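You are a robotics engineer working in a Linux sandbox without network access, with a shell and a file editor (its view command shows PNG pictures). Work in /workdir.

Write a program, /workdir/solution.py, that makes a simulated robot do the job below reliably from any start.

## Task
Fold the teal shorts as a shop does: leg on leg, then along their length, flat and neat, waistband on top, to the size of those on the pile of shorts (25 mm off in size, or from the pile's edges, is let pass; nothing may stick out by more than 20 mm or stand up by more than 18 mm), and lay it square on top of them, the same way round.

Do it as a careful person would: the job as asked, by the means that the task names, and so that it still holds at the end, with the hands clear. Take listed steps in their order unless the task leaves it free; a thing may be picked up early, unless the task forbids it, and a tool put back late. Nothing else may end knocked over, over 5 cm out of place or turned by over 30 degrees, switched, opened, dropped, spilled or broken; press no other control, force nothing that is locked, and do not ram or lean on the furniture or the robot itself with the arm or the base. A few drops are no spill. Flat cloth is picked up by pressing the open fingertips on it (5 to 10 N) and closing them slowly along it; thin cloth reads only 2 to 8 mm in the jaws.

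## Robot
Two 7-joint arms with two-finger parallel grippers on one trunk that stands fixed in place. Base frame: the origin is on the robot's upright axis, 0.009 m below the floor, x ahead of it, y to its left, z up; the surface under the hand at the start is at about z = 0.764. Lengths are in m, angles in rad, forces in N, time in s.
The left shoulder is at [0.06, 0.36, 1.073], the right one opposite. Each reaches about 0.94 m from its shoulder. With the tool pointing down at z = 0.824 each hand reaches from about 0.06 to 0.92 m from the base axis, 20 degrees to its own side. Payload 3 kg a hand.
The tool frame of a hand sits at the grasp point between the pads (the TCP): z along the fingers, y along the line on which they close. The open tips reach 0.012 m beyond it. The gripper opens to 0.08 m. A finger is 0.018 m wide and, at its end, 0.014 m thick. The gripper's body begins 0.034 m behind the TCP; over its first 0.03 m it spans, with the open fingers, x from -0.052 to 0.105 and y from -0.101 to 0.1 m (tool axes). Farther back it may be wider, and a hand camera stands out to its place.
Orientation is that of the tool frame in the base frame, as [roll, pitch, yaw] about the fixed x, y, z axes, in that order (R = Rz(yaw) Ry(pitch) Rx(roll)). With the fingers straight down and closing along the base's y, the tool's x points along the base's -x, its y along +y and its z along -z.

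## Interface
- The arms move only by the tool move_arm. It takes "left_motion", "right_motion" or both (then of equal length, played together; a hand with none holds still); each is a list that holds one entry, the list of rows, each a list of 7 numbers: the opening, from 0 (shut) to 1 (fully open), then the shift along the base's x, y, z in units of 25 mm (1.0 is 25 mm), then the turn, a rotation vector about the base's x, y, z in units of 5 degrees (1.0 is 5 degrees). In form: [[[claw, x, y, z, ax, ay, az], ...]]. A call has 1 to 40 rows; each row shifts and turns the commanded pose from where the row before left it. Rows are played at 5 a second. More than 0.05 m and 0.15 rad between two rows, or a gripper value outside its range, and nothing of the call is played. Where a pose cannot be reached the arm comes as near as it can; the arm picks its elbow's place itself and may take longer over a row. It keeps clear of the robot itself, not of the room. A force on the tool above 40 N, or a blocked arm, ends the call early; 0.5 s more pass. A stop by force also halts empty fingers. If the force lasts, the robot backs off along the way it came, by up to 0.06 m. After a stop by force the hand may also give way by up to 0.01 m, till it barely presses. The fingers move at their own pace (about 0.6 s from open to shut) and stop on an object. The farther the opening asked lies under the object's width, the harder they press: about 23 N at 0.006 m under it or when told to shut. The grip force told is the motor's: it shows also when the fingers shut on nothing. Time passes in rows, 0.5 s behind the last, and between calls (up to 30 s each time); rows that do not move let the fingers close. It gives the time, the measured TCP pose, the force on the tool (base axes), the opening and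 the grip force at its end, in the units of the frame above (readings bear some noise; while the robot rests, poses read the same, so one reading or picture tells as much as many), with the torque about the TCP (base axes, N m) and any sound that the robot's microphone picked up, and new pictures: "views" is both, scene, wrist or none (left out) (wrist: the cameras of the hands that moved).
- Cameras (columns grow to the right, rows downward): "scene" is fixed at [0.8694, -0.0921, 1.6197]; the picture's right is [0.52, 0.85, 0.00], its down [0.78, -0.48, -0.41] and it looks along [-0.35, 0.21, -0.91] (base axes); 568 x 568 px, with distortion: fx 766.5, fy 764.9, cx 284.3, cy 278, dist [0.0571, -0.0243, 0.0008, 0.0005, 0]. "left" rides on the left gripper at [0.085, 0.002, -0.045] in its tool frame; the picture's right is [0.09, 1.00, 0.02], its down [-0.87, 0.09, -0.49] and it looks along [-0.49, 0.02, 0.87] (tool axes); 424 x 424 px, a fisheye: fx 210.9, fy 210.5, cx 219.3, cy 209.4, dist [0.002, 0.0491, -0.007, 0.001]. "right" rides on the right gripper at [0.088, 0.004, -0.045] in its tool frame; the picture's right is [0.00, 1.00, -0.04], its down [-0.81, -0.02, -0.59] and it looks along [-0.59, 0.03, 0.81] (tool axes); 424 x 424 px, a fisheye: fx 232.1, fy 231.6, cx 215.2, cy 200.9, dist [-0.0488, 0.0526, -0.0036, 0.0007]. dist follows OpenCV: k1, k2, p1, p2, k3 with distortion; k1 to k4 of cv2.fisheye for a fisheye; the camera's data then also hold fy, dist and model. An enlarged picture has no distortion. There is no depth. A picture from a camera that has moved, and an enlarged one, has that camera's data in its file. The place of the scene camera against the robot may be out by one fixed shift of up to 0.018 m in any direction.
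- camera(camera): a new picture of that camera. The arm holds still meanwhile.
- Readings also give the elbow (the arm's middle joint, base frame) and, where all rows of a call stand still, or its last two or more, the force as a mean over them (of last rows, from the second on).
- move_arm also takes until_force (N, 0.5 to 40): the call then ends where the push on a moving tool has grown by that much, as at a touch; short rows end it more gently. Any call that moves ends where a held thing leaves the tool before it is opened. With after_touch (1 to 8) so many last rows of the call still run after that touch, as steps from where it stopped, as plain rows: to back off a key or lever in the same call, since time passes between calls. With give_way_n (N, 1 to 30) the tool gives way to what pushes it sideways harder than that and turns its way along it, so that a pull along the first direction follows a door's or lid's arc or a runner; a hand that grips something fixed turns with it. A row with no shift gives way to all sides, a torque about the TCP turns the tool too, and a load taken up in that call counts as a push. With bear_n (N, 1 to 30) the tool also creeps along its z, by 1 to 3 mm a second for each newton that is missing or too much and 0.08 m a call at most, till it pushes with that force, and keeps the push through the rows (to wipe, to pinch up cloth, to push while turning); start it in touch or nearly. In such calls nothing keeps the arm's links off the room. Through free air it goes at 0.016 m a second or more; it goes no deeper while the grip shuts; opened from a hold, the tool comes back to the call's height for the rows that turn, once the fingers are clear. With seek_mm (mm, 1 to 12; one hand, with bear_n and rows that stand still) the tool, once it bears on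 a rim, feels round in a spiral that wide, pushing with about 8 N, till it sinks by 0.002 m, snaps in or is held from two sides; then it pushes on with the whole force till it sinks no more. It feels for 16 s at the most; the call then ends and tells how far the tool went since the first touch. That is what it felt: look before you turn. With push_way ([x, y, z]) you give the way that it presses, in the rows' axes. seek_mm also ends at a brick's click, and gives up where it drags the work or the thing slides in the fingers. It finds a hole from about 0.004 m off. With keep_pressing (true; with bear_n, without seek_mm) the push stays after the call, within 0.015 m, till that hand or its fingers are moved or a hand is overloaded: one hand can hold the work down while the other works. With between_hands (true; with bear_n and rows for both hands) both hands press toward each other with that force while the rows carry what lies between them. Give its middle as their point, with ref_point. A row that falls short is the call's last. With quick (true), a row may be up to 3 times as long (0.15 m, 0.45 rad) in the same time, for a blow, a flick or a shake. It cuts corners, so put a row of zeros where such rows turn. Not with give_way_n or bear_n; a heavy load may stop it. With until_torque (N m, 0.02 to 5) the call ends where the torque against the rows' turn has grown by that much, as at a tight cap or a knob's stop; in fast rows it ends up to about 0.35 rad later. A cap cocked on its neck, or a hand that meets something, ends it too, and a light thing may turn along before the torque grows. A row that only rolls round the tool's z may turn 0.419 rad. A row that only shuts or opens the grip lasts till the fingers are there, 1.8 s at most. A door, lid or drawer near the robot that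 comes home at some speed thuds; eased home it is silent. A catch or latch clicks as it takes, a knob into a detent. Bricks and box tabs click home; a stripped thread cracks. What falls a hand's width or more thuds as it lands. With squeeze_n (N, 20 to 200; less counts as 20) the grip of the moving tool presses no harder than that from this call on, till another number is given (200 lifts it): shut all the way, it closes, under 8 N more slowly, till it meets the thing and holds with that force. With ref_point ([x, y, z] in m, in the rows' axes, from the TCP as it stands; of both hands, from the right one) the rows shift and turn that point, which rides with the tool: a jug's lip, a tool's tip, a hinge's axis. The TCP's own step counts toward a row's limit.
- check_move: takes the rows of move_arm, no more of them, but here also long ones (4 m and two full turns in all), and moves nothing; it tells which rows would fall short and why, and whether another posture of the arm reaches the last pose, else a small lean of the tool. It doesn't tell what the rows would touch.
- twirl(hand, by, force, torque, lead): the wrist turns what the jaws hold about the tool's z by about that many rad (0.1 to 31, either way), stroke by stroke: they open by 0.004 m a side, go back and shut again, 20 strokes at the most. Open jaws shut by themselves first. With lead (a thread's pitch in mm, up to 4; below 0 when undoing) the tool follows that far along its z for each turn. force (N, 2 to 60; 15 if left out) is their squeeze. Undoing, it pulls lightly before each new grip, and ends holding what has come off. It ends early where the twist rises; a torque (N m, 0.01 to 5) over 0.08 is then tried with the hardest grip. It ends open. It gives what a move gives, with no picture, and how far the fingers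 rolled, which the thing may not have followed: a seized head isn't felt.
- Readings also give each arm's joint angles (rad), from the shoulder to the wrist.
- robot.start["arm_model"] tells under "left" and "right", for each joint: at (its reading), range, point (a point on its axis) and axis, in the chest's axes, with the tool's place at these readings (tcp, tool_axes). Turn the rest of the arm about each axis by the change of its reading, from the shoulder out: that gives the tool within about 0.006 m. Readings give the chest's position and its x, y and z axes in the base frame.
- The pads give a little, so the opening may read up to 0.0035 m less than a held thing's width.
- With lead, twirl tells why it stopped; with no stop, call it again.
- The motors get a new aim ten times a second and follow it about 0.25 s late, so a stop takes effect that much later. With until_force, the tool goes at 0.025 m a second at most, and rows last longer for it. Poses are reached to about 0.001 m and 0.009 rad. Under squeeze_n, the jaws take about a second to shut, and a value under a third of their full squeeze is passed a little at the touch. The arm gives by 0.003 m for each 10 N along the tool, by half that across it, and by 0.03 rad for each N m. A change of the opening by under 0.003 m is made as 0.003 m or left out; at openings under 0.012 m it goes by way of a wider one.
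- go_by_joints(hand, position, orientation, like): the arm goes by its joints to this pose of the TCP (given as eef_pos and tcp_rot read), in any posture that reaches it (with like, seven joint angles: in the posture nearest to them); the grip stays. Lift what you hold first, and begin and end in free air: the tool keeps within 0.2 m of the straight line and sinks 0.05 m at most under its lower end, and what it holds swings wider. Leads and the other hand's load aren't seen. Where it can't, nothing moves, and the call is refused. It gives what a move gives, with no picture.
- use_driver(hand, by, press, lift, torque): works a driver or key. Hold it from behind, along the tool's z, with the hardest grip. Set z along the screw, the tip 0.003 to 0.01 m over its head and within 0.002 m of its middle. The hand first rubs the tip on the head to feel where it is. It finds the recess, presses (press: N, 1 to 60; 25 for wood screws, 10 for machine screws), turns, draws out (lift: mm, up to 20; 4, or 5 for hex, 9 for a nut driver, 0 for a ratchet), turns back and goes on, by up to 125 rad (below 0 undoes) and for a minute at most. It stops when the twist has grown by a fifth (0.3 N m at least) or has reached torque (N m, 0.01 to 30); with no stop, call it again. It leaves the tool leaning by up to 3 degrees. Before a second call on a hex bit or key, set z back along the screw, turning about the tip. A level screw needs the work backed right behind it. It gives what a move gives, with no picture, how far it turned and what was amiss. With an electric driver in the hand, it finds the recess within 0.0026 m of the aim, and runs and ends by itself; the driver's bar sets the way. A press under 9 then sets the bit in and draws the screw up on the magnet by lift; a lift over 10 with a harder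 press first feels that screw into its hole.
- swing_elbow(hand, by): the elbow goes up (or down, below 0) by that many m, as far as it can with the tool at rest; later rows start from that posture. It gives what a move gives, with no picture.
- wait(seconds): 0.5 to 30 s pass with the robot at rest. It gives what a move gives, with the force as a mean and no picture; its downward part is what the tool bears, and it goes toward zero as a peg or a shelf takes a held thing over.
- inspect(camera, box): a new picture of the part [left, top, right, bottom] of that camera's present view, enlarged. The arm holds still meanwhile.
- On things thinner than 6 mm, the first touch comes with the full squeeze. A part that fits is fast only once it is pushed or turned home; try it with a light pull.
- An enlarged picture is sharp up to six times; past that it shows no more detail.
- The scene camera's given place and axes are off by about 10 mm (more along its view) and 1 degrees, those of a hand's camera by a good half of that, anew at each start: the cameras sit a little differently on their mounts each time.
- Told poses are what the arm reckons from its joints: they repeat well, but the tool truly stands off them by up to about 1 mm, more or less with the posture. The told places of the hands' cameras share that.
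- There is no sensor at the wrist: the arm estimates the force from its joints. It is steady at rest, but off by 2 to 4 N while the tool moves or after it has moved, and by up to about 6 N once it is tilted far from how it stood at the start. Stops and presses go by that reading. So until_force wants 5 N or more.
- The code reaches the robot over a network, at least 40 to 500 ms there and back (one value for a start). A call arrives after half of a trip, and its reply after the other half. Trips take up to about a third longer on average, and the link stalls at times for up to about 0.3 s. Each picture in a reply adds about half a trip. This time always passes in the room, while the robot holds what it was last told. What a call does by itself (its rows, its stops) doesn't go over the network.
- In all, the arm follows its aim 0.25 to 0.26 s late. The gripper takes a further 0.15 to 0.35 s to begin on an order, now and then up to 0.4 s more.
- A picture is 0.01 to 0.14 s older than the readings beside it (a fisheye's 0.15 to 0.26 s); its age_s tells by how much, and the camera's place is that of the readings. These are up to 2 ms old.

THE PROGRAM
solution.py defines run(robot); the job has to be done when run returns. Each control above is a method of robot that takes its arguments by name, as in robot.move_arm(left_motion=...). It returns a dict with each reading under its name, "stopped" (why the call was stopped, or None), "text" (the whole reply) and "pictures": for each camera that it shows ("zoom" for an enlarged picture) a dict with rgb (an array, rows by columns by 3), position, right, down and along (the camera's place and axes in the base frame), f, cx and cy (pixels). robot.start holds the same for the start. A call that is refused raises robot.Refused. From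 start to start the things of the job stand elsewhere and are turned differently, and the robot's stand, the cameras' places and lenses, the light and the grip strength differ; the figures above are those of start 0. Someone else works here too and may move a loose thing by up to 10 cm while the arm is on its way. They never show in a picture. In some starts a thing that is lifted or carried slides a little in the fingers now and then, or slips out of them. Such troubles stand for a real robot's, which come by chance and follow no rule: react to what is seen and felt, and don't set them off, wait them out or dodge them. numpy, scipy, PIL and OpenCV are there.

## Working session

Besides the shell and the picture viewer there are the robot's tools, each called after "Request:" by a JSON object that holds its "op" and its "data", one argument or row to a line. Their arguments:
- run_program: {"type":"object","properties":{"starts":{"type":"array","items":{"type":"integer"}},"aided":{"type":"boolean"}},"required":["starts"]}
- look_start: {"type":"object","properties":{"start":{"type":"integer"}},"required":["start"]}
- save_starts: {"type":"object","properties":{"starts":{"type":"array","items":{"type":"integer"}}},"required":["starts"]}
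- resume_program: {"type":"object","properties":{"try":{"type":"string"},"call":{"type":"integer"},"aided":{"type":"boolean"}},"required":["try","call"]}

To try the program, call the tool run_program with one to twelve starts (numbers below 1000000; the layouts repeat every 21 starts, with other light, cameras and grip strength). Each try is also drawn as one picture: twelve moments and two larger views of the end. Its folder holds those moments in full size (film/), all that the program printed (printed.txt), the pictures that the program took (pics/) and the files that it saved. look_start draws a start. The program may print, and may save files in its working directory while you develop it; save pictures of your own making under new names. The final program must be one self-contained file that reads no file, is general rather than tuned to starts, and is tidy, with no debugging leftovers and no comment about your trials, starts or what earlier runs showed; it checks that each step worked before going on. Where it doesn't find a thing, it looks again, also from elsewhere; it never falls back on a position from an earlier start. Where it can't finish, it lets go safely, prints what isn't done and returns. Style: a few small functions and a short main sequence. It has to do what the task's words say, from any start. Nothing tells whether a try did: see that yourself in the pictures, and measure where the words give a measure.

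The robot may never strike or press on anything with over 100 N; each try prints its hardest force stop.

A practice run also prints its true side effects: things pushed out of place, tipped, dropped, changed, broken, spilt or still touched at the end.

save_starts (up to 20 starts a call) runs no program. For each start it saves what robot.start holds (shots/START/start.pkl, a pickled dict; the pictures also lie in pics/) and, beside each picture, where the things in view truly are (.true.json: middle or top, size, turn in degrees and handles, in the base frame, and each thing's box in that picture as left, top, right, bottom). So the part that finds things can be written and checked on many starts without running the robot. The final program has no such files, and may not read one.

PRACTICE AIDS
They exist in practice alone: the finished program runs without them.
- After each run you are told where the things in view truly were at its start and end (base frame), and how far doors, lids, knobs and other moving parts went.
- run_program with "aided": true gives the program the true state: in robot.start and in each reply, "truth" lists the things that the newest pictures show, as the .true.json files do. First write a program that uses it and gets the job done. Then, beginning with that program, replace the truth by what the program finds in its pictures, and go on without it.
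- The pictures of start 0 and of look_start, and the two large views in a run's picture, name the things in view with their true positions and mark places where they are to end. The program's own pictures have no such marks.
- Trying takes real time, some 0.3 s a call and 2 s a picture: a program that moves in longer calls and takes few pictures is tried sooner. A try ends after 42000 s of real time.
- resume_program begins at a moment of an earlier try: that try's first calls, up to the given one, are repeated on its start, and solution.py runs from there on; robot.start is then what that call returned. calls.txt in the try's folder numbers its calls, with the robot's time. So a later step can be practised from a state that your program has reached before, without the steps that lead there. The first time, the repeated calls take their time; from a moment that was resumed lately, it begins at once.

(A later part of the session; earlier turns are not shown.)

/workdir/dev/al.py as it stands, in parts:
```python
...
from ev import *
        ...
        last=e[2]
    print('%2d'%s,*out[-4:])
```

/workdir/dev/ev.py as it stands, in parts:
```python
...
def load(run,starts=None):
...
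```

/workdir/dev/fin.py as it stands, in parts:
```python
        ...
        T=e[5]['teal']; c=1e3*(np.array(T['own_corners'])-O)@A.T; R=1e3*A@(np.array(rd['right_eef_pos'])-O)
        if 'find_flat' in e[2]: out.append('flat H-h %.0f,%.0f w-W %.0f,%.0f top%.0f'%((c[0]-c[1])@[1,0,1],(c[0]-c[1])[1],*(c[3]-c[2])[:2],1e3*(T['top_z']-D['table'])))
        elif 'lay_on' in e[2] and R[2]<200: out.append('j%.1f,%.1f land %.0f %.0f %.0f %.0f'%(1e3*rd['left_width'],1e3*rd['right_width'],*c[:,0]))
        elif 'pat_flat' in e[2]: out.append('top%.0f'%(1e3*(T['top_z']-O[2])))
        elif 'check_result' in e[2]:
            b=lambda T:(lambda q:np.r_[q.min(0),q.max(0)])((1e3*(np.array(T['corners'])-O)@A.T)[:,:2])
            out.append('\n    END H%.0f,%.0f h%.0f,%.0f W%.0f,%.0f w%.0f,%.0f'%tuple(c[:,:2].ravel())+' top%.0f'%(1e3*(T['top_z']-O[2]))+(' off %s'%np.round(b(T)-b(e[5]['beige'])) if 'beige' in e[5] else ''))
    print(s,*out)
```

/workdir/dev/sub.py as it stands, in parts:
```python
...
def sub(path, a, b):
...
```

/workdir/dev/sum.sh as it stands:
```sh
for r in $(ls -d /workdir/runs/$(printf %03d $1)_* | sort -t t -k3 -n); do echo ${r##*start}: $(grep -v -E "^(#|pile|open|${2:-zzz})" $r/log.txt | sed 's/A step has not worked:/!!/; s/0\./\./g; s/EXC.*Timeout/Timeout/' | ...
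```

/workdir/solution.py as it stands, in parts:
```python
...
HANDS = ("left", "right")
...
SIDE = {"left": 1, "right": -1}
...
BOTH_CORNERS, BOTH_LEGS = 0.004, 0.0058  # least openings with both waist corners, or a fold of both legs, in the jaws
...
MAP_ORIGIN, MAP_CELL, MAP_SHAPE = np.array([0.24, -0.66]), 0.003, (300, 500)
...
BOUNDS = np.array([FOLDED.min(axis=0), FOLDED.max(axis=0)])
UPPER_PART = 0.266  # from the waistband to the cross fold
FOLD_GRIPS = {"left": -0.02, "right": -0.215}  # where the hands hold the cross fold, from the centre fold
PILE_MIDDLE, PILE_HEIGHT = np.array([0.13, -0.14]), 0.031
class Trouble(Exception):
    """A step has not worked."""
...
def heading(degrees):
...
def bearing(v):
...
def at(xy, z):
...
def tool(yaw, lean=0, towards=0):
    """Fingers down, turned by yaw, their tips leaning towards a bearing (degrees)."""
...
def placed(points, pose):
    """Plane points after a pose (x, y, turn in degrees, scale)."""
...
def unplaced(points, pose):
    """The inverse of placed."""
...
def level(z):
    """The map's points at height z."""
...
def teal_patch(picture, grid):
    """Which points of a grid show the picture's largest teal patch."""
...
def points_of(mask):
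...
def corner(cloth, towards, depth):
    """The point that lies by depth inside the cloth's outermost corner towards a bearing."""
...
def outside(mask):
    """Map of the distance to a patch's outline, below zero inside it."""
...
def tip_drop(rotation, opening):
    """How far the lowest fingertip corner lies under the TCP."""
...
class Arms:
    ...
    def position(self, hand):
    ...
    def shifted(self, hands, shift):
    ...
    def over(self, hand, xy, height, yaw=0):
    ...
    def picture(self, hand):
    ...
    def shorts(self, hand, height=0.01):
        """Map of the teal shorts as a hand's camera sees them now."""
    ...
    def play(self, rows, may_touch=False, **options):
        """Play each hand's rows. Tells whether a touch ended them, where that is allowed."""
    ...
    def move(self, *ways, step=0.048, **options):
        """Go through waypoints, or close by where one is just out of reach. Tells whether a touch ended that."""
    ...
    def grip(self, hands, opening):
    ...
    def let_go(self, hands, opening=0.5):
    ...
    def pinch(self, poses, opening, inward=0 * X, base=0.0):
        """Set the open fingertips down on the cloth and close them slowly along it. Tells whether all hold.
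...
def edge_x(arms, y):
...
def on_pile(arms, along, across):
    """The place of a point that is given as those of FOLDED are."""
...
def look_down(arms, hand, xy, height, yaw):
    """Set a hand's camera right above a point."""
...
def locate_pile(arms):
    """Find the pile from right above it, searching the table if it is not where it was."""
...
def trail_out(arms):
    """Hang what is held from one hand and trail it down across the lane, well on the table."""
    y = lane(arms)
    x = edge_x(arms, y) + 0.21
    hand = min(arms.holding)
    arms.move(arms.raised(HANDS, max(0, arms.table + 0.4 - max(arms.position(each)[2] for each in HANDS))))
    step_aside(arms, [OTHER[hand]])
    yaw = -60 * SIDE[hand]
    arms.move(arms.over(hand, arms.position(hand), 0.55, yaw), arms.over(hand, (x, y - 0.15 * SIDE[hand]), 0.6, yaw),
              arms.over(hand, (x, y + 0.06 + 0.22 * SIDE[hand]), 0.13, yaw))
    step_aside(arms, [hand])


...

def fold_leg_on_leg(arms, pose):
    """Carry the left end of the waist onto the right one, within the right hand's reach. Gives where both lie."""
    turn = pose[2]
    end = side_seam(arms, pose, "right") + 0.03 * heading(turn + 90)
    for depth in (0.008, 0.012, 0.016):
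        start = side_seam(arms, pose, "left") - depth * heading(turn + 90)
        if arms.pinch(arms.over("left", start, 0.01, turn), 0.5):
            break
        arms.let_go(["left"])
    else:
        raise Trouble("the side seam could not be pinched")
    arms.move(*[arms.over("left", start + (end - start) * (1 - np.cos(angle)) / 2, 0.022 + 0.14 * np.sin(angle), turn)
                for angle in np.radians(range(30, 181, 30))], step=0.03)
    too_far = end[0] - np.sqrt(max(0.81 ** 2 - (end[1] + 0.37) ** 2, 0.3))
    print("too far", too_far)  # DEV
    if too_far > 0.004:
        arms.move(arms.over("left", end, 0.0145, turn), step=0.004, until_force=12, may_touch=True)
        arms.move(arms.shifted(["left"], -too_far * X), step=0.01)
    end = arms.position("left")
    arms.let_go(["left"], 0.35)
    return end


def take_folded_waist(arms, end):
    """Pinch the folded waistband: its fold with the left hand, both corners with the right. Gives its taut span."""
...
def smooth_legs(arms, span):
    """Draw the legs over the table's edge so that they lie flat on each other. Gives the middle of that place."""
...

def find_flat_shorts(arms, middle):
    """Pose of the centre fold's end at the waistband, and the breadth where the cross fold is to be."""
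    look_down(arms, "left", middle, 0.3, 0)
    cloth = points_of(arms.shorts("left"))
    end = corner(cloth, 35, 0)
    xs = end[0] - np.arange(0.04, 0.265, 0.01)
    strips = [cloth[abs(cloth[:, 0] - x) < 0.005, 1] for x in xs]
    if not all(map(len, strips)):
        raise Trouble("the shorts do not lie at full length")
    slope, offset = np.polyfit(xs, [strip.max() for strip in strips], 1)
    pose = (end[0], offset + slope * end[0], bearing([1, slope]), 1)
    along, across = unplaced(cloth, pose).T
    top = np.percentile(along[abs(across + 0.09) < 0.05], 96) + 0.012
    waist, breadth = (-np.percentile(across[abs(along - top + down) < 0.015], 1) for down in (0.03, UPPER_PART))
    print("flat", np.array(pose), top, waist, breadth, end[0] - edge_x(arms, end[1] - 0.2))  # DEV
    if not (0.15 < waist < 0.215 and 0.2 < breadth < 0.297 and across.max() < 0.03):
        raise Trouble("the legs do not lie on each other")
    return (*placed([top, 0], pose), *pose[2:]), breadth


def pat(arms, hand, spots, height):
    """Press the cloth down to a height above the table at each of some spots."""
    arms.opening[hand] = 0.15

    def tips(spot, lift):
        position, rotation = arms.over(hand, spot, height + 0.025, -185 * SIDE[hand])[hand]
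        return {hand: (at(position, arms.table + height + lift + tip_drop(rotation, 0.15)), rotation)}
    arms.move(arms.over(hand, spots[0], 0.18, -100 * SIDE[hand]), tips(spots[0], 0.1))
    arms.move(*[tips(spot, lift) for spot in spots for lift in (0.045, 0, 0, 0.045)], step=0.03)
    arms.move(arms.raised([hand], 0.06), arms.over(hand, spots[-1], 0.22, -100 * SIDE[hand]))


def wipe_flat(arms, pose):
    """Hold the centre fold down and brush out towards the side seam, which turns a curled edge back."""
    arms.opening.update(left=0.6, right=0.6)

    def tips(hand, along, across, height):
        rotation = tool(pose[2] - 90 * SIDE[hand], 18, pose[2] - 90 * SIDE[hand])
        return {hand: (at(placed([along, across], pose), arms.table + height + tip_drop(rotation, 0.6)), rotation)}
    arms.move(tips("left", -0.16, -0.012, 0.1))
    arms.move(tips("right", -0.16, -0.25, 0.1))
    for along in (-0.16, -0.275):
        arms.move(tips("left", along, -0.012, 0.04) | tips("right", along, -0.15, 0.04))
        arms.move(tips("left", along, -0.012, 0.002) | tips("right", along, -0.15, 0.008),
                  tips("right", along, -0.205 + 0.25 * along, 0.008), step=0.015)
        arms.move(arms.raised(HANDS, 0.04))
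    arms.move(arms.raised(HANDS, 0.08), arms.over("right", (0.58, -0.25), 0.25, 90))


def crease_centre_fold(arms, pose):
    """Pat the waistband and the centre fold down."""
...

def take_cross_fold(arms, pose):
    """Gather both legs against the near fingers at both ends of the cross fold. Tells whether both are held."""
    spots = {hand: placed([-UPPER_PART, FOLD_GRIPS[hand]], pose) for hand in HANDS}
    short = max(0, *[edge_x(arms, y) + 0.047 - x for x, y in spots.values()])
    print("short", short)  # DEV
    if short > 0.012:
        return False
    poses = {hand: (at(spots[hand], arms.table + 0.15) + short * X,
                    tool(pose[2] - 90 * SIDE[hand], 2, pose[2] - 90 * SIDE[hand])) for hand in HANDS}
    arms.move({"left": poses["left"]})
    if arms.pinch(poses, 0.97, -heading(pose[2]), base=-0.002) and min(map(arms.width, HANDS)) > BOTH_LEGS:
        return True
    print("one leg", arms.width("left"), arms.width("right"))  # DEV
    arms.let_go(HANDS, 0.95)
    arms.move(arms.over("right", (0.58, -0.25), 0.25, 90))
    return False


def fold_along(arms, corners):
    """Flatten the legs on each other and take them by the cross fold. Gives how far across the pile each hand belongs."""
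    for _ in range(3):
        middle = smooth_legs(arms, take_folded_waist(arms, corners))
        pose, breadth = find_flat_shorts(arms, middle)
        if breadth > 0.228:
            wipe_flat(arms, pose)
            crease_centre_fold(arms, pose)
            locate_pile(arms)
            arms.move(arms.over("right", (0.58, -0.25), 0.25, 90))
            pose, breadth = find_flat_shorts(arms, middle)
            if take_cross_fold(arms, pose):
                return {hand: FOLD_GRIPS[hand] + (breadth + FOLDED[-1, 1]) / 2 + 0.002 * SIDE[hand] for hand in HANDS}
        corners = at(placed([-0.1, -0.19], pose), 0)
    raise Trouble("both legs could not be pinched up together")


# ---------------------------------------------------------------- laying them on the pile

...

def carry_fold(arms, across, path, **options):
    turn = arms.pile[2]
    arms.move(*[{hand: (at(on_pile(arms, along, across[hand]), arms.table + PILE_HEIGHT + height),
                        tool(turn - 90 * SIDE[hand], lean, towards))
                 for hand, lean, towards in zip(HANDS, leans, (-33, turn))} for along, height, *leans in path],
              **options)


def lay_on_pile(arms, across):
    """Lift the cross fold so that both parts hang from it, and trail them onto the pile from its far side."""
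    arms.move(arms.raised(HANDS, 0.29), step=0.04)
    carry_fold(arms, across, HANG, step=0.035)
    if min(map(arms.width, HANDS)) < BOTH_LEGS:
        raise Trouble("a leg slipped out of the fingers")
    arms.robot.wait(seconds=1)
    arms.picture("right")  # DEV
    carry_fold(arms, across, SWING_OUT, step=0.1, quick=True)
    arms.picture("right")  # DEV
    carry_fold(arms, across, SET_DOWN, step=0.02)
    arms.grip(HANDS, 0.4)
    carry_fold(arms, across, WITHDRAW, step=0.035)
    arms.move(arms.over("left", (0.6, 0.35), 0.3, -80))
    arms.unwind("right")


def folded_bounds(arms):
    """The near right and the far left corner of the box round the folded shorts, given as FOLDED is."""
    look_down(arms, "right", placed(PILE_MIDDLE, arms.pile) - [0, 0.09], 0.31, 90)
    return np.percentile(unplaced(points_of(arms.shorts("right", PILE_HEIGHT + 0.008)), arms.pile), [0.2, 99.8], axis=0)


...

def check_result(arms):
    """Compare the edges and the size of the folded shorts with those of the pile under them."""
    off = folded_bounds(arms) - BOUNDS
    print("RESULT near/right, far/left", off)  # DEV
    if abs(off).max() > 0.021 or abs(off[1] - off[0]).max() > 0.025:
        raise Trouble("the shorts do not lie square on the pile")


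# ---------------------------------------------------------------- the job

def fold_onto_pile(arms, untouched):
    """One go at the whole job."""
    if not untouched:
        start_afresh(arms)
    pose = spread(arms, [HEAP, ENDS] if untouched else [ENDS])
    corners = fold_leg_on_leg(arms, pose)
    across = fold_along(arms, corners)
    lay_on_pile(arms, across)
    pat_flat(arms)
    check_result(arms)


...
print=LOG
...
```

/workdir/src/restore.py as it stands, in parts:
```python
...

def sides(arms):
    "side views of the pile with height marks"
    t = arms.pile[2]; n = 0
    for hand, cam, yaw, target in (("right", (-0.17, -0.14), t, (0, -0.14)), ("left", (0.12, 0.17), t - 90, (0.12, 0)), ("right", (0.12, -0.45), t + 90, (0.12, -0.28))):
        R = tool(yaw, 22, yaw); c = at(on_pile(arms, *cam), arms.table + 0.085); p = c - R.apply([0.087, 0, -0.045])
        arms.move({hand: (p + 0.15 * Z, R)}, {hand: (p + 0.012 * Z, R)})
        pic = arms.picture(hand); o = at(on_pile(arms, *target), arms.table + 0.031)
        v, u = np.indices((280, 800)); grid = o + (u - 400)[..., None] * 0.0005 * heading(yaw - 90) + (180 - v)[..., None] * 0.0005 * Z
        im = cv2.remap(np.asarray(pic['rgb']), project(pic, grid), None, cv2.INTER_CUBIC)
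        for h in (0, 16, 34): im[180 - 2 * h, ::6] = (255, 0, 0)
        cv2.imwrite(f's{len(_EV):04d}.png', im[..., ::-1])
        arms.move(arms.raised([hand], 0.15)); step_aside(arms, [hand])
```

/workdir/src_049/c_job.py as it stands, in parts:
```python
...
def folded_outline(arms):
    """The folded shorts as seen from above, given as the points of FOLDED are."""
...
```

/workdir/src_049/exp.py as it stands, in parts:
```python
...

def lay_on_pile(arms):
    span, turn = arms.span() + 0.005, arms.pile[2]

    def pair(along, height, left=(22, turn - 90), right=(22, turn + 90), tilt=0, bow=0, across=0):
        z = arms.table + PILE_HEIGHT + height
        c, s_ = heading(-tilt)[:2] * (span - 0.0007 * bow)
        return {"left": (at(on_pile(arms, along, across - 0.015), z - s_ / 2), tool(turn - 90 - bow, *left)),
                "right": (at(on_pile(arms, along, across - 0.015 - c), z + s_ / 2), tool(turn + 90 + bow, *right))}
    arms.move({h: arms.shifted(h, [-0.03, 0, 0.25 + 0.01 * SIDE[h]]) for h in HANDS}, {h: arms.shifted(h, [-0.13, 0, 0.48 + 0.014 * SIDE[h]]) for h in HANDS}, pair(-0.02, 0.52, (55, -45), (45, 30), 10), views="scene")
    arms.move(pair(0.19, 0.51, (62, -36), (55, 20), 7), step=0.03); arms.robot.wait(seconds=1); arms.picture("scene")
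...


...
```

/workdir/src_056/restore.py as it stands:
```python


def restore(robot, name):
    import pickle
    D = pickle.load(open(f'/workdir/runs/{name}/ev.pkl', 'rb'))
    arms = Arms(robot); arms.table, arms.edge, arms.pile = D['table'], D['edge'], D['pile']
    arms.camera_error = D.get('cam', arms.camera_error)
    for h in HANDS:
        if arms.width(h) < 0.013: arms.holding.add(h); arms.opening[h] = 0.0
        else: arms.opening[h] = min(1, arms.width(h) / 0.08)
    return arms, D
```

```bash
cd /workdir; sh dev/sum.sh 72 'camera|on top|too far|short|before'; python dev/fin.py 72 | sed 's/ off.*//'
```

```text
44: span .508 span .641 span .338 waist .17 -14.281 flat [.87, .226, 1.885, 1.0] .0 .18 .229 .384 flat [.87, .223, 1.986, 1.0] -.001 .188 .268 .383 RESULT near/right, far/left [[-.008, .007], [.006, .006]] The teal shorts lie folded on the pile.
45: span .54 span .658 span .35 waist .167 -9.293 flat [.819, .209, 3.731, 1.0] .003 .169 .216 .367 waist .156 4.399 !! a pose is out of reach !! the shorts lie out of reach TimeoutError() fold_along/take_folded_waist/pinchright (row 8: the arm is stretched; short by 0.023 m and 0.017 rad)']
46: span .521 span .614 span .346 waist .173 -14.036 flat [.867, .29, 2.41, 1.0] -.002 .184 .257 .395 flat [.873, .289, 1.8, 1.0] -.008 .189 .268 .401 RESULT near/right, far/left [[-.006, .009], [.01, .004]] The teal shorts lie folded on the pile.
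47: span .239 span .494 span .234 span .447 span .578 span .34 waist .173 -14.036 flat [.822, .222, -1.036, 1.0] -.0 .177 .232 .385 flat [.828, .221, -1.376, 1.0] -.002 .183 .269 .391 RESULT near/right, far/left [[-.005, .023], [.009, -.006]] !! the shorts do not lie square on the pile TimeoutError()
50: span .52 span .625 span .344 waist .175 -11.889 flat [.843, .263, .917, 1.0] .005 .185 .256 .389 flat [.843, .261, .187, 1.0] .003 .186 .27 .389 RESULT near/right, far/left [[-.005, -.003], [.006, .008]] The teal shorts lie folded on the pile.
51: span .501 span .574 span .345 waist .178 -6.766 flat [.828, .202, -12.519, 1.0] .035 .206 .338 .352 !! the legs do not lie on each other span .441 span .366 TimeoutError()
52: span .515 span .629 span .337 waist .184 -16.074 flat [.894, .26, 3.41, 1.0] -.006 .189 .257 .393 flat [.873, .233, 6.31, 1.0] -.007 .195 .263 .369 RESULT near/right, far/left [[-.011, .006], [.004, -.009]] The teal shorts lie folded on the pile.
53: span .5 span .598 span .326 waist .176 -13.799 flat [.876, .253, 4.779, 1.0] -.005 .182 .216 .392 waist .174 2.961 !! a pose is out of reach !! the shorts lie out of reach !! the shorts lie out of reach TimeoutError() fold_onto_pile/fold_along/take_folded_waistleft (row 11: the arm is stretched; short by 0.015 m and 0.14 rad)'] fold_along/take_folded_waist/pinchleft (row 7: the arm is stretched; short by 0.005 m and 0.017 rad)']
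54: span .283 span .59 span .344 waist .183 -1.389 flat [.801, .29, 3.867, 1.0] -.002 .192 .267 .376 flat [.807, .29, 3.917, 1.0] -.008 .192 .268 .382 RESULT near/right, far/left [[-.011, .002], [.008, .005]] The teal shorts lie folded on the pile.
56: span .5 span .609 span .343 waist .171 -15.255 flat [.831, .324, 4.812, 1.0] -.002 .177 .242 .38 flat [.831, .318, 3.376, 1.0] -.006 .186 .257 .379 RESULT near/right, far/left [[-.003, .02], [.013, -.006]] !! the shorts do not lie square on the pile TimeoutError()
58: span .512 span .631 span .349 waist .188 -13.815 flat [.885, .165, 2.241, 1.0] -.002 .182 .236 .387 flat [.879, .163, 1.834, 1.0] .001 .189 .269 .381 RESULT near/right, far/left [[-.005, .025], [.003, .005]] !! the shorts do not lie square on the pile TimeoutError()
61: span .498 span .607 span .31 waist .18 -1.561 flat [.84, .171, .951, 1.0] .014 .18 .26 .361 flat [.846, .168, .0, 1.0] .006 .183 .276 .367 RESULT near/right, far/left [[-.01, .008], [.0, .004]] The teal shorts lie folded on the pile.
44 flat H-h 28,38 w-W 5,2 top32 flat H-h 65,39 w-W 9,-4 top31 j6.2,7.4 land 211 271 298 312 top40 
    END H186,-260 h238,-240 W265,-168 w269,-173 top28
45 flat H-h 41,29 w-W 13,22 top39
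46 flat H-h 11,-28 w-W 1,3 top40 flat H-h 11,-31 w-W 0,1 top29 j7.9,9.4 land 186 250 306 320 top37 
    END H171,-284 h213,-255 W268,-182 w270,-175 top28
47 flat H-h 29,57 w-W 1,26 top37 flat H-h 67,45 w-W 6,19 top31 j6.9,7.4 land 179 235 297 312 top42 
    END H158,-218 h206,-262 W261,-197 w265,-175 top24
50 flat H-h 40,-38 w-W 1,19 top39 flat H-h 40,-37 w-W 5,12 top27 j7.5,7.5 land 200 273 304 316 top36 
    END H167,-296 h233,-253 W264,-175 w265,-169 top27
51 flat H-h 80,-290 w-W 179,-84 top40
52 flat H-h -20,1 w-W -9,15 top38 flat H-h -36,-3 w-W -10,13 top37 j7.6,7.6 land 197 250 301 297 top51 
    END H177,-260 h210,-253 W269,-189 w248,-182 top38
53 flat H-h -2,127 w-W -16,-8 top33
54 flat H-h -10,29 w-W -2,29 top39 flat H-h -19,25 w-W -4,23 top26 j7.6,7.9 land 187 227 318 315 top40 
    END H177,-257 h194,-287 W273,-190 w259,-170 top32
56 flat H-h -13,89 w-W -12,7 top36 flat H-h 33,99 w-W -12,-0 top30 j7.9,8.2 land 175 207 314 306 top29 
    END H175,-241 h204,-276 W283,-199 w267,-203 top23
58 flat H-h -1,58 w-W -5,-8 top30 flat H-h 33,50 w-W -10,-14 top27 j6.3,6.3 land 193 238 301 302 top36 
    END H169,-215 h208,-253 W271,-142 w265,-166 top27
61 flat H-h -20,-16 w-W 6,1 top34 flat H-h -26,-18 w-W 6,-3 top25 j6.5,6.2 land 231 263 288 301 top36 
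    END H200,-268 h235,-236 W255,-165 w256,-170 top24
```

```bash
cd /workdir && python dev/ev.py 72 f=check_result res=0.0012 cols=5 'x=(0.48,0.92)' 'y=(-0.45,0.07)' dz=0.039 out=b; python dev/ev.py 72 f=find_flat 'sl=[0]' res=0.0018 cols=6 'x=(0.38,0.92)' 'y=(-0.15,0.38)'; python dev/al.py 72
```

```text
44 left=Hw | turn w-W  -5,  3 w top | w-W   5,  3 H-h -32, 34, 55 yH -217 yh -251 | w-W   9, -3 H-h -19, 37, 79 yH -205 yh -242
45 left=Hw | turn w-W  -5, 13 w top | w-W  10, 23 H-h -34, 25, 72 yH -237 yh -262 | turn w-W  10, 23 w top
46 left=Hw | turn w-W  -7,  4 w top | w-W   1,  3 H-h -27,-32, 42 yH -302 yh -270 | w-W   0,  1 H-h -26,-34, 41 yH -302 yh -268
47 left=Hw | turn w-W  -6, 25 w top | w-W   2, 26 H-h -21, 58, 53 yH -190 yh -248 | w-W   7, 19 H-h -11, 46, 80 yH -201 yh -247
50 left=Hw | turn w-W  -7, 16 w top | w-W   4, 19 H-h -21,-35, 56 yH -298 yh -263 | w-W   7, 11 H-h -23,-34, 58 yH -297 yh -263
51 left=Hw | turn w-W   0,  7 w top | w-W 184,-71 H-h  -3,-291,104 yH -261 yh   30
52 left=Hw | turn w-W  -2, 14 w top | w-W -12, 13 H-h -48, -9, 29 yH -285 yh -276 | w-W -12, 11 H-h -50,-13, 16 yH -316 yh -303
53 left=Hw | turn w-W -22, -8 w top | w-W -15,-10 H-h -28,124,  7 yH -141 yh -265 | turn w-W -15,-10 W top
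54 left=Hw | turn w-W  -4, 29 w top | w-W  -6, 28 H-h -36, 24, 22 yH -283 yh -307 | w-W  -7, 22 H-h -39, 19, 17 yH -285 yh -304
56 left=Hw | turn w-W  -5, 10 w top | w-W -12,  7 H-h -37, 88, 20 yH -214 yh -302 | w-W -12, -1 H-h -30, 98, 59 yH -194 yh -292
58 left=Hw | turn w-W  -9, -8 w top | w-W  -4, -9 H-h -44, 52, 34 yH -206 yh -258 | w-W  -8,-16 H-h -31, 46, 56 yH -202 yh -248
61 left=Hw | turn w-W -11,  6 w top | w-W   6,  2 H-h -46,-25, 30 yH -286 yh -261 | w-W   6, -2 H-h -48,-28, 26 yH -280 yh -252
```

View /workdir/view/b.jpg

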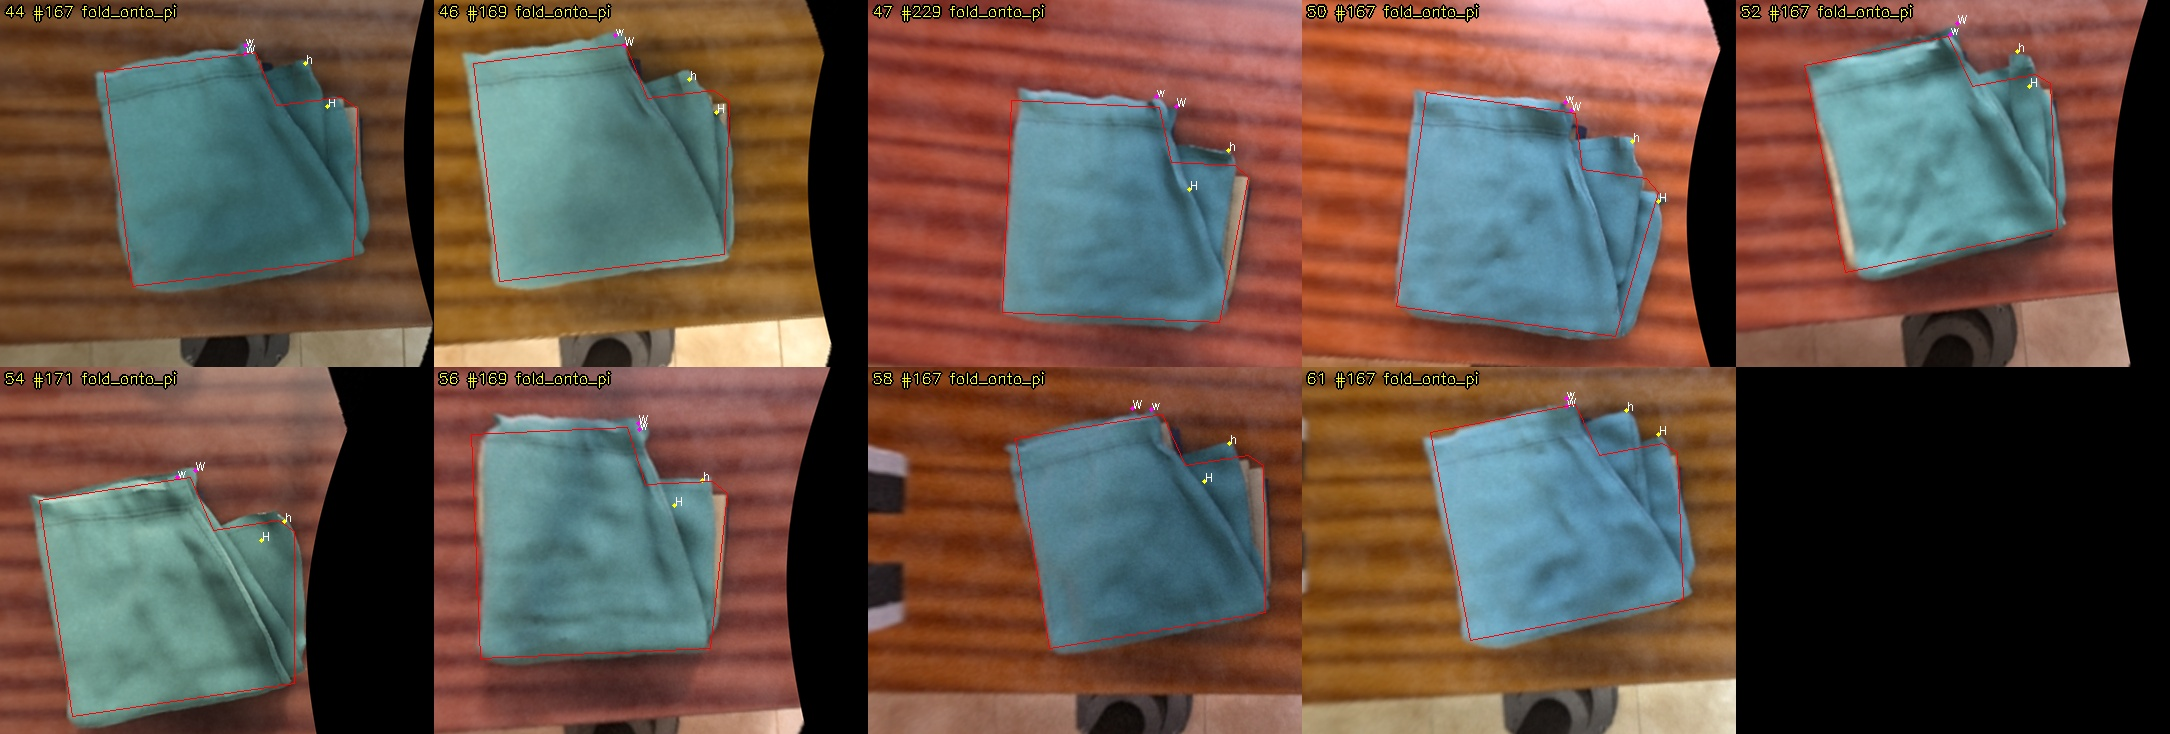

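View /workdir/view/a.jpg

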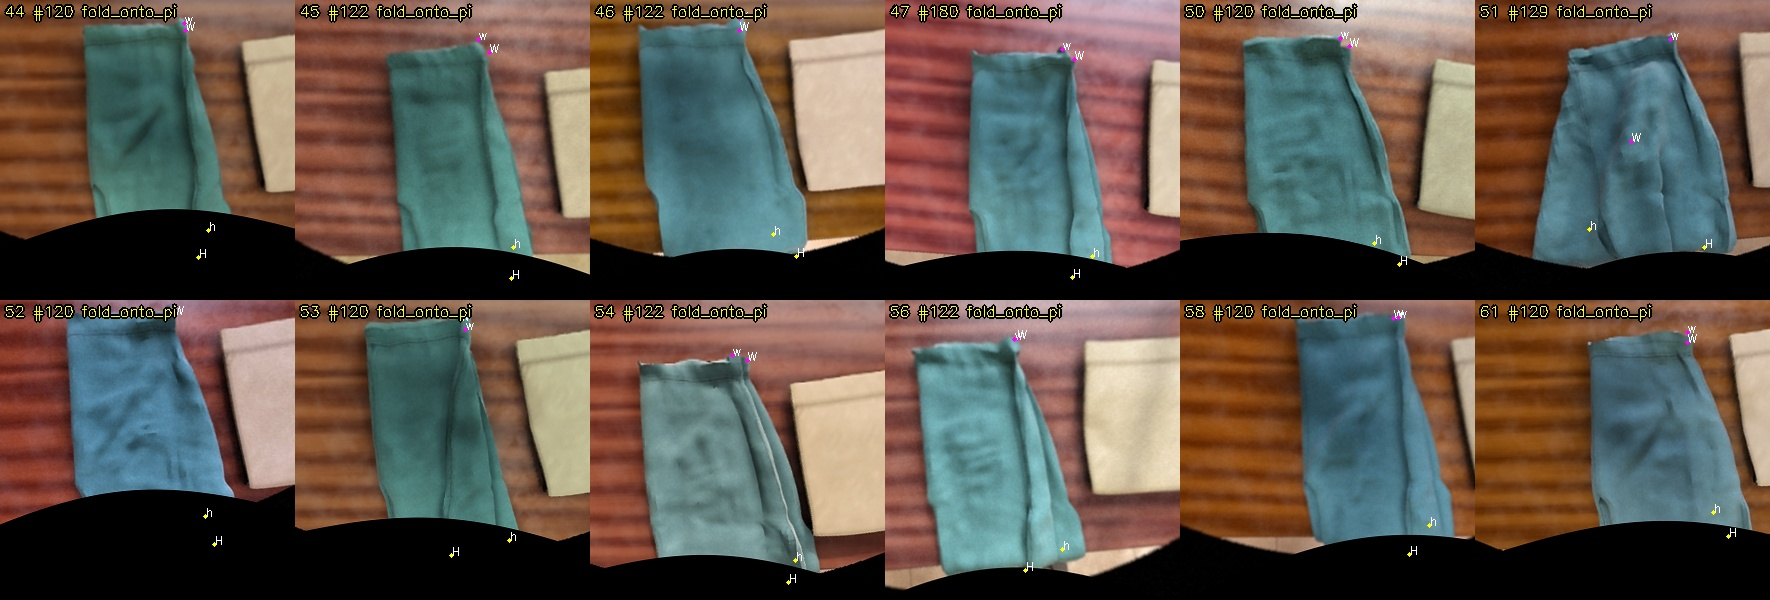

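```bash
cd /workdir && grep -B6 -A1 "lie out of reach" runs/072_start45/log.txt runs/072_start53/log.txt -h | cut -c1-150 | head -40; python dev/ev.py 72 'f=spread|afresh' 'sl=slice(-9,None)' 'starts=[45,53]' res=0.005 cols=9
```

```text
#144 1869|299 step_aside/let_go/grip l(0.656 0.492 0.890) F1 w56.3 r(0.501 -0.551 1.111) F2 w55.4  
#145 1871|300 trail_out/step_aside/let_go l(0.656 0.493 0.990) F2 w56.3 r(0.501 -0.551 1.111) F2 w55.4  
#146 1872|302 start_afresh/trail_out/step_aside l(0.499 0.550 1.110) F1 w56.3 r(0.501 -0.551 1.111) F2 w55.4  
#147 1874|305 fold_onto_pile/start_afresh/locate_pile l(0.500 0.549 1.109) F1 w56.3 r(0.672 -0.183 1.061) F2 w55.4  
pile [0.532, -0.107, 6.561, 0.969] 0.559
#149 1877|308 fold_onto_pile/spread/find_shorts l(0.650 0.202 1.120) F1 w56.3 r(0.672 -0.184 1.060) F2 w55.4  
A step has not worked: the shorts lie out of reach
#151 1879|310 step_aside/let_go/grip l(0.651 0.202 1.120) F1 w56.3 r(0.672 -0.182 1.059) F1 w55.4  
--
#142 1871|283 step_aside/let_go/grip l(0.684 0.537 0.894) F1 w56.0 r(0.499 -0.549 1.115) F1 w56.3  
#143 1873|284 trail_out/step_aside/let_go l(0.684 0.537 0.993) F2 w56.0 r(0.500 -0.549 1.114) F0 w56.3  
#144 1874|286 start_afresh/trail_out/step_aside l(0.500 0.550 1.115) F1 w56.0 r(0.499 -0.550 1.115) F2 w56.3  
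#145 1877|290 fold_onto_pile/start_afresh/locate_pile l(0.501 0.550 1.114) F0 w56.0 r(0.717 -0.141 1.065) F1 w56.3  
pile [0.574, -0.061, 8.727, 0.965] 0.687
#147 1881|293 fold_onto_pile/spread/find_shorts l(0.648 0.258 1.125) F0 w56.0 r(0.717 -0.141 1.065) F1 w56.3  
A step has not worked: the shorts lie out of reach
#149 1883|295 step_aside/let_go/grip l(0.649 0.258 1.125) F0 w56.0 r(0.717 -0.141 1.064) F1 w56.3  
--
#166 2157|330 step_aside/let_go/grip l(0.684 0.537 0.893) F3 w55.4 r(0.500 -0.550 1.114) F1 w56.3  
#167 2159|332 trail_out/step_aside/let_go l(0.684 0.537 0.993) F2 w55.4 r(0.500 -0.550 1.114) F2 w56.3  
#168 2160|333 start_afresh/trail_out/step_aside l(0.499 0.550 1.114) F1 w55.4 r(0.500 -0.550 1.114) F2 w56.3  
#169 2163|337 fold_onto_pile/start_afresh/locate_pile l(0.500 0.550 1.115) F2 w55.4 r(0.718 -0.143 1.065) F2 w56.3  
pile [0.574, -0.061, 8.679, 0.966] 0.687
#171 2166|340 fold_onto_pile/spread/find_shorts l(0.651 0.259 1.124) F2 w55.4 r(0.718 -0.143 1.065) F1 w56.3  
A step has not worked: the shorts lie out of reach
#173 2168|342 step_aside/let_go/grip l(0.651 0.257 1.124) F2 w55.4 r(0.718 -0.141 1.064) F1 w56.3  
```

View /workdir/view/a.jpg

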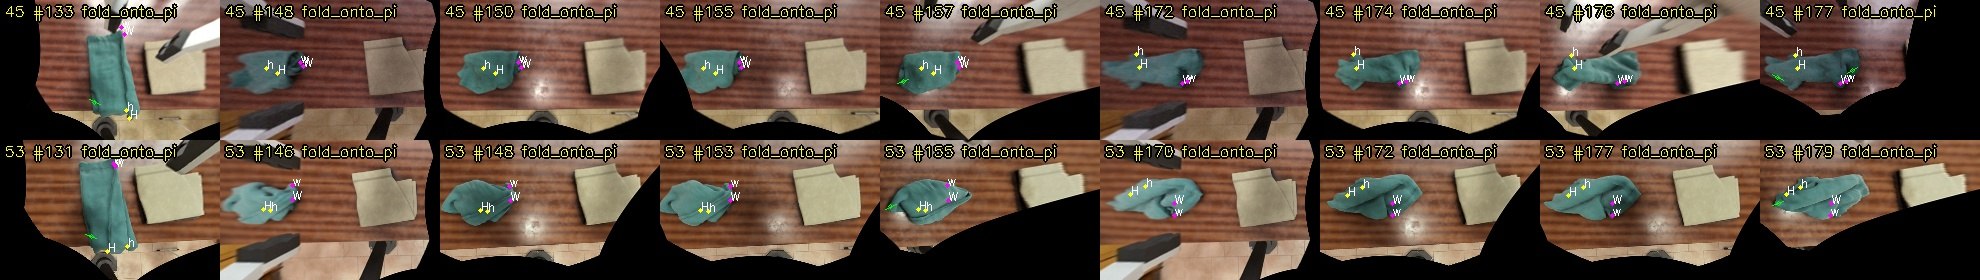

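```bash
cd /workdir && cp -r src src_072 && PYTHONPATH=dev python - <<'E'
from sub import *
sub(C,'''    arms.move(arms.over(hand, arms.position(hand), 0.55, yaw), arms.over(hand, (x, y - 0.15 * SIDE[hand]), 0.6, yaw),
              arms.over(hand, (x, y + 0.06 + 0.22 * SIDE[hand]), 0.13, yaw))
''','''    trail = [((x, y + 0.03 + aside * SIDE[hand]), height) for aside, height in ((-0.18, 0.6), (-0.13, 0.33), (0.2, 0.12))]
    arms.move(*[arms.over(hand, spot, height, yaw) for spot, height in [(arms.position(hand), 0.55), *trail]])
''')
sub(C,'x = edge_x(arms, y) + 0.21','x = edge_x(arms, y) + 0.2')
sub(C,'0.03 * heading(turn + 90)\n','0.025 * heading(turn + 90) - 0.005 * heading(turn)\n')
sub(C,'''    arms.let_go(["left"], 0.35)
    return end
''','''    unroll_seam(arms, end, turn)
    return end
''')
sub(C,'''def fold_leg_on_leg(''','''def unroll_seam(arms, seam, turn):
    """Let the side seam go and undo the pinch's crease: one finger holds the cloth, the other opens over it."""
    rotation, inward = tool(turn, 2, turn - 90), heading(turn + 90)
    arms.grip(["left"], 0.35)
    arms.move(arms.shifted(["left"], 0.04 * Z))
    arms.picture("left")  # DEV
    arms.opening["left"] = 0.16
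    arms.move(*[{"left": (at(seam + 0.045 * inward, arms.table + tip_drop(rotation, 0.16) + height), rotation)}
                for height in (0.04, 0.002)], step=0.012)
    arms.play({"left": [[opening, *(-0.224 * inward).tolist(), 0, 0, 0] for opening in (0.3, 0.44, 0.58, 0.72, 0.86, 1)]})
    arms.let_go(["left"], 1)


def fold_leg_on_leg(''')
s=open(C).read()
a=s.index('def find_flat_shorts'); b=s.index('def pat(')
s=s[:a]+'''def find_flat_shorts(arms, middle):
    """Pose of the centre fold's end at the waistband, once the legs lie on each other."""
    look_down(arms, "left", middle, 0.3, 0)
    cloth = points_of(arms.shorts("left"))
    end = corner(cloth, 35, 0)
    xs = end[0] - np.arange(0.04, 0.265, 0.01)
    strips = [cloth[abs(cloth[:, 0] - x) < 0.005, 1] for x in xs]
    if not all(map(len, strips)):
        raise Trouble("the shorts do not lie at full length")
    slope, offset = np.polyfit(xs, [strip.max() for strip in strips], 1)
    pose = (end[0], offset + slope * end[0], bearing([1, slope]), 1)
    along, across = unplaced(cloth, pose).T
    top = np.percentile(along[abs(across + 0.09) < 0.05], 96) + 0.012
    waist, breadth = (-np.percentile(across[abs(along - top + down) < 0.015], 1) for down in (0.03, UPPER_PART))
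    print("flat", np.array(pose), top, waist, breadth, end[0] - edge_x(arms, end[1] - 0.2))  # DEV
    if not (0.15 < waist < 0.215 and 0.2 < breadth < 0.297 and across.max() < 0.03):
        raise Trouble("the legs do not lie on each other")
    return (*placed([top, 0], pose), *pose[2:])


'''+s[b:]
a=s.index('def take_cross_fold'); b=s.index('# ---------------------------------------------------------------- laying them')
s=s[:a]+'''def take_cross_fold(arms, pose):
    """Gather both legs against the near fingers at both ends of the cross fold."""
    spots = {hand: placed(FOLD_GRIPS[hand] - [UPPER_PART, 0], pose) for hand in HANDS}
    if any(x < edge_x(arms, y) + 0.042 for x, y in spots.values()):
        raise Trouble("the shorts do not lie far enough on the table")
    poses = {hand: (at(spots[hand], arms.table + 0.15), tool(pose[2] - 90 * SIDE[hand], 2, pose[2] - 90 * SIDE[hand]))
             for hand in HANDS}
    arms.move({"left": poses["left"]})
    if not arms.pinch(poses, 0.97, -heading(pose[2]), base=-0.002) or min(map(arms.width, HANDS)) < BOTH_LEGS:
        raise Trouble("both legs could not be pinched up together")


'''+s[b:]
open(C,'w').write(s)
sub(A,'''FOLD_GRIPS = {"left": -0.02, "right": -0.215}  # where the hands hold the cross fold, from the centre fold''',
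'''FOLD_GRIPS = {"left": np.array([0.004, -0.02]), "right": np.array([-0.008, -0.215])}  # the hands on the cross fold''')
sub(C,'def carry_fold(arms, across, path','def carry_fold(arms, path')
sub(C,'on_pile(arms, along, across[hand])','on_pile(arms, *1.02 * FOLD_GRIPS[hand] + [along, 0])')
sub(C,'def lay_on_pile(arms, across)','def lay_on_pile(arms)')
s=open(C).read().replace('carry_fold(arms, across, ','carry_fold(arms, '); open(C,'w').write(s)
sub(C,'''    across = fold_along(arms, corners)
    lay_on_pile(arms, across)
''','''    middle = smooth_legs(arms, take_folded_waist(arms, corners))
    wipe_flat(arms, find_flat_shorts(arms, middle))
    crease_centre_fold(arms, find_flat_shorts(arms, middle))
    locate_pile(arms)
    arms.move(arms.over("right", (0.58, -0.25), 0.25, 90))
    take_cross_fold(arms, find_flat_shorts(arms, middle))
    lay_on_pile(arms)
''')
sub(C,'''    for along in (-0.16, -0.275):
        arms.move(tips("left", along, -0.012, 0.04) | tips("right", along, -0.15, 0.04))
        arms.move(tips("left", along, -0.012, 0.002) | tips("right", along, -0.15, 0.008),
''','''    for along in (-0.16, -0.26, edge_x(arms, pose[1] - 0.2) + 0.03 - placed([0, -0.2], pose)[0]):
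        hold = max(along, -0.26)
        arms.move(tips("left", hold, -0.012, 0.04) | tips("right", along, -0.15, 0.04))
        arms.move(tips("left", hold, -0.012, 0.001) | tips("right", along, -0.15, 0.008),
''')
s=open(C).read()
a=s.index('def folded_bounds'); b=s.index('# ---------------------------------------------------------------- the job')
s=s[:a]+'''def folded_outline(arms, allowed):
    """Outline of the folded shorts, if their edges and their size are those of the pile within what is allowed."""
    look_down(arms, "right", placed(PILE_MIDDLE, arms.pile) - [0, 0.09], 0.31, 90)
    mask = arms.shorts("right", PILE_HEIGHT + 0.012)
    off = np.percentile(unplaced(points_of(mask), arms.pile), [0.2, 99.8], axis=0) - BOUNDS
    print("RESULT", off)  # DEV
    if abs(off).max() > allowed or abs(off[1] - off[0]).max() > allowed:
        raise Trouble("the shorts do not lie square on the pile")
    inner = (outside(mask) < -0.012).astype(np.uint8)
    return MAP_ORIGIN + MAP_CELL * max(cv2.findContours(inner.T, cv2.RETR_EXTERNAL, cv2.CHAIN_APPROX_NONE)[0], key=len)[:, 0]


def pat_flat(arms):
    """Pat the folded shorts down over their middle and along their edges."""
    middle = [on_pile(arms, *spot) for spot in PILE_MIDDLE + [[0.05, -0.02], [-0.04, -0.06], [-0.04, 0.05], [0.05, 0.06]]]
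    pat(arms, "right", [*middle, *folded_outline(arms, 0.045)[::10]], PILE_HEIGHT + 0.005)
    sides(arms)  # DEV
    folded_outline(arms, 0.022)


'''+s[b:]
s=s.replace("    check_result(arms)\n","")
open(C,'w').write(s)
E
sed -i 's/^def sides(arms):/def sides(arms):\n    with suppress(Trouble): _sides(arms)\ndef _sides(arms):/' src/restore.py
python - <<'E'
s=open('/workdir/dev/fin.py').read()
s=s.replace("""elif 'pat_flat' in e[2]: out""","""elif 'pat_flat' in e[2] and 'sides' not in e[2] and not out[-1].startswith('top'): out""").replace("elif 'check_result' in e[2]:","elif 'check_result' in e[2] or 'folded_outline' in e[2]:").replace("+(' off %s'%np.round(b(T)-b(e[5]['beige'])) if 'beige' in e[5] else '')","")
s=s.replace("if 'find_flat' in e[2]: out.append(","if 'find_flat' in e[2]: out=[o for o in out if o[:4]!='flat']; out.append(")
open('/workdir/dev/fin.py','w').write(s)
E
sed -i 's/out\[-4:\]/[o for k,o in enumerate(out[-5:]) if k in(1,2,4)]/' dev/al.py; cat dev/sides.py; sh mk.sh src/restore.py; python - <<'E'
import sys; sys.path[:0]=['/workdir/dev','/workdir']
import solution as S, numpy as np, cv2
print(S.tool(0,2,-90).as_matrix().round(3))
from ev import load
s,D=load(72,[44])[0]
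p=[e for e in D['ev'] if e[0]=='pic'][-1][4]
mask=S.teal_patch(p,S.level(D['table']+0.043))
inner=(S.outside(mask)<-0.012).astype(np.uint8)
c=S.MAP_ORIGIN + S.MAP_CELL * max(cv2.findContours(inner.T, cv2.RETR_EXTERNAL, cv2.CHAIN_APPROX_NONE)[0], key=len)[:, 0]
print((1e3*S.unplaced(c[::10],D['pile'])).round().astype(int).tolist())
E
```

```text
import sys,glob,os; sys.path.insert(0,'/workdir/dev')
from mont import *
run=sorted(glob.glob('/workdir/runs/*'))[-1]
fs=sorted(glob.glob(run+'/s*.png'))
save('/workdir/view/b.jpg',montage([cv2.imread(f)[...,::-1] for f in fs],min(2,len(fs))))
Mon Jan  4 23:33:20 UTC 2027
[[-1.     0.     0.   ]
 [-0.     0.999 -0.035]
 [-0.    -0.035 -0.999]]
[[42, -281], [20, -259], [14, -228], [9, -197], [10, -166], [8, -135], [6, -104], [6, -73], [7, -42], [22, -20], [54, -14], [85, -12], [115, -16], [146, -17], [177, -12], [208, -10], [240, -7], [252, -34], [257, -65], [256, -96], [258, -127], [254, -157], [236, -176], [230, -206], [226, -236], [193, -248], [172, -270], [141, -275], [110, -277], [79, -279], [48, -281]]
```

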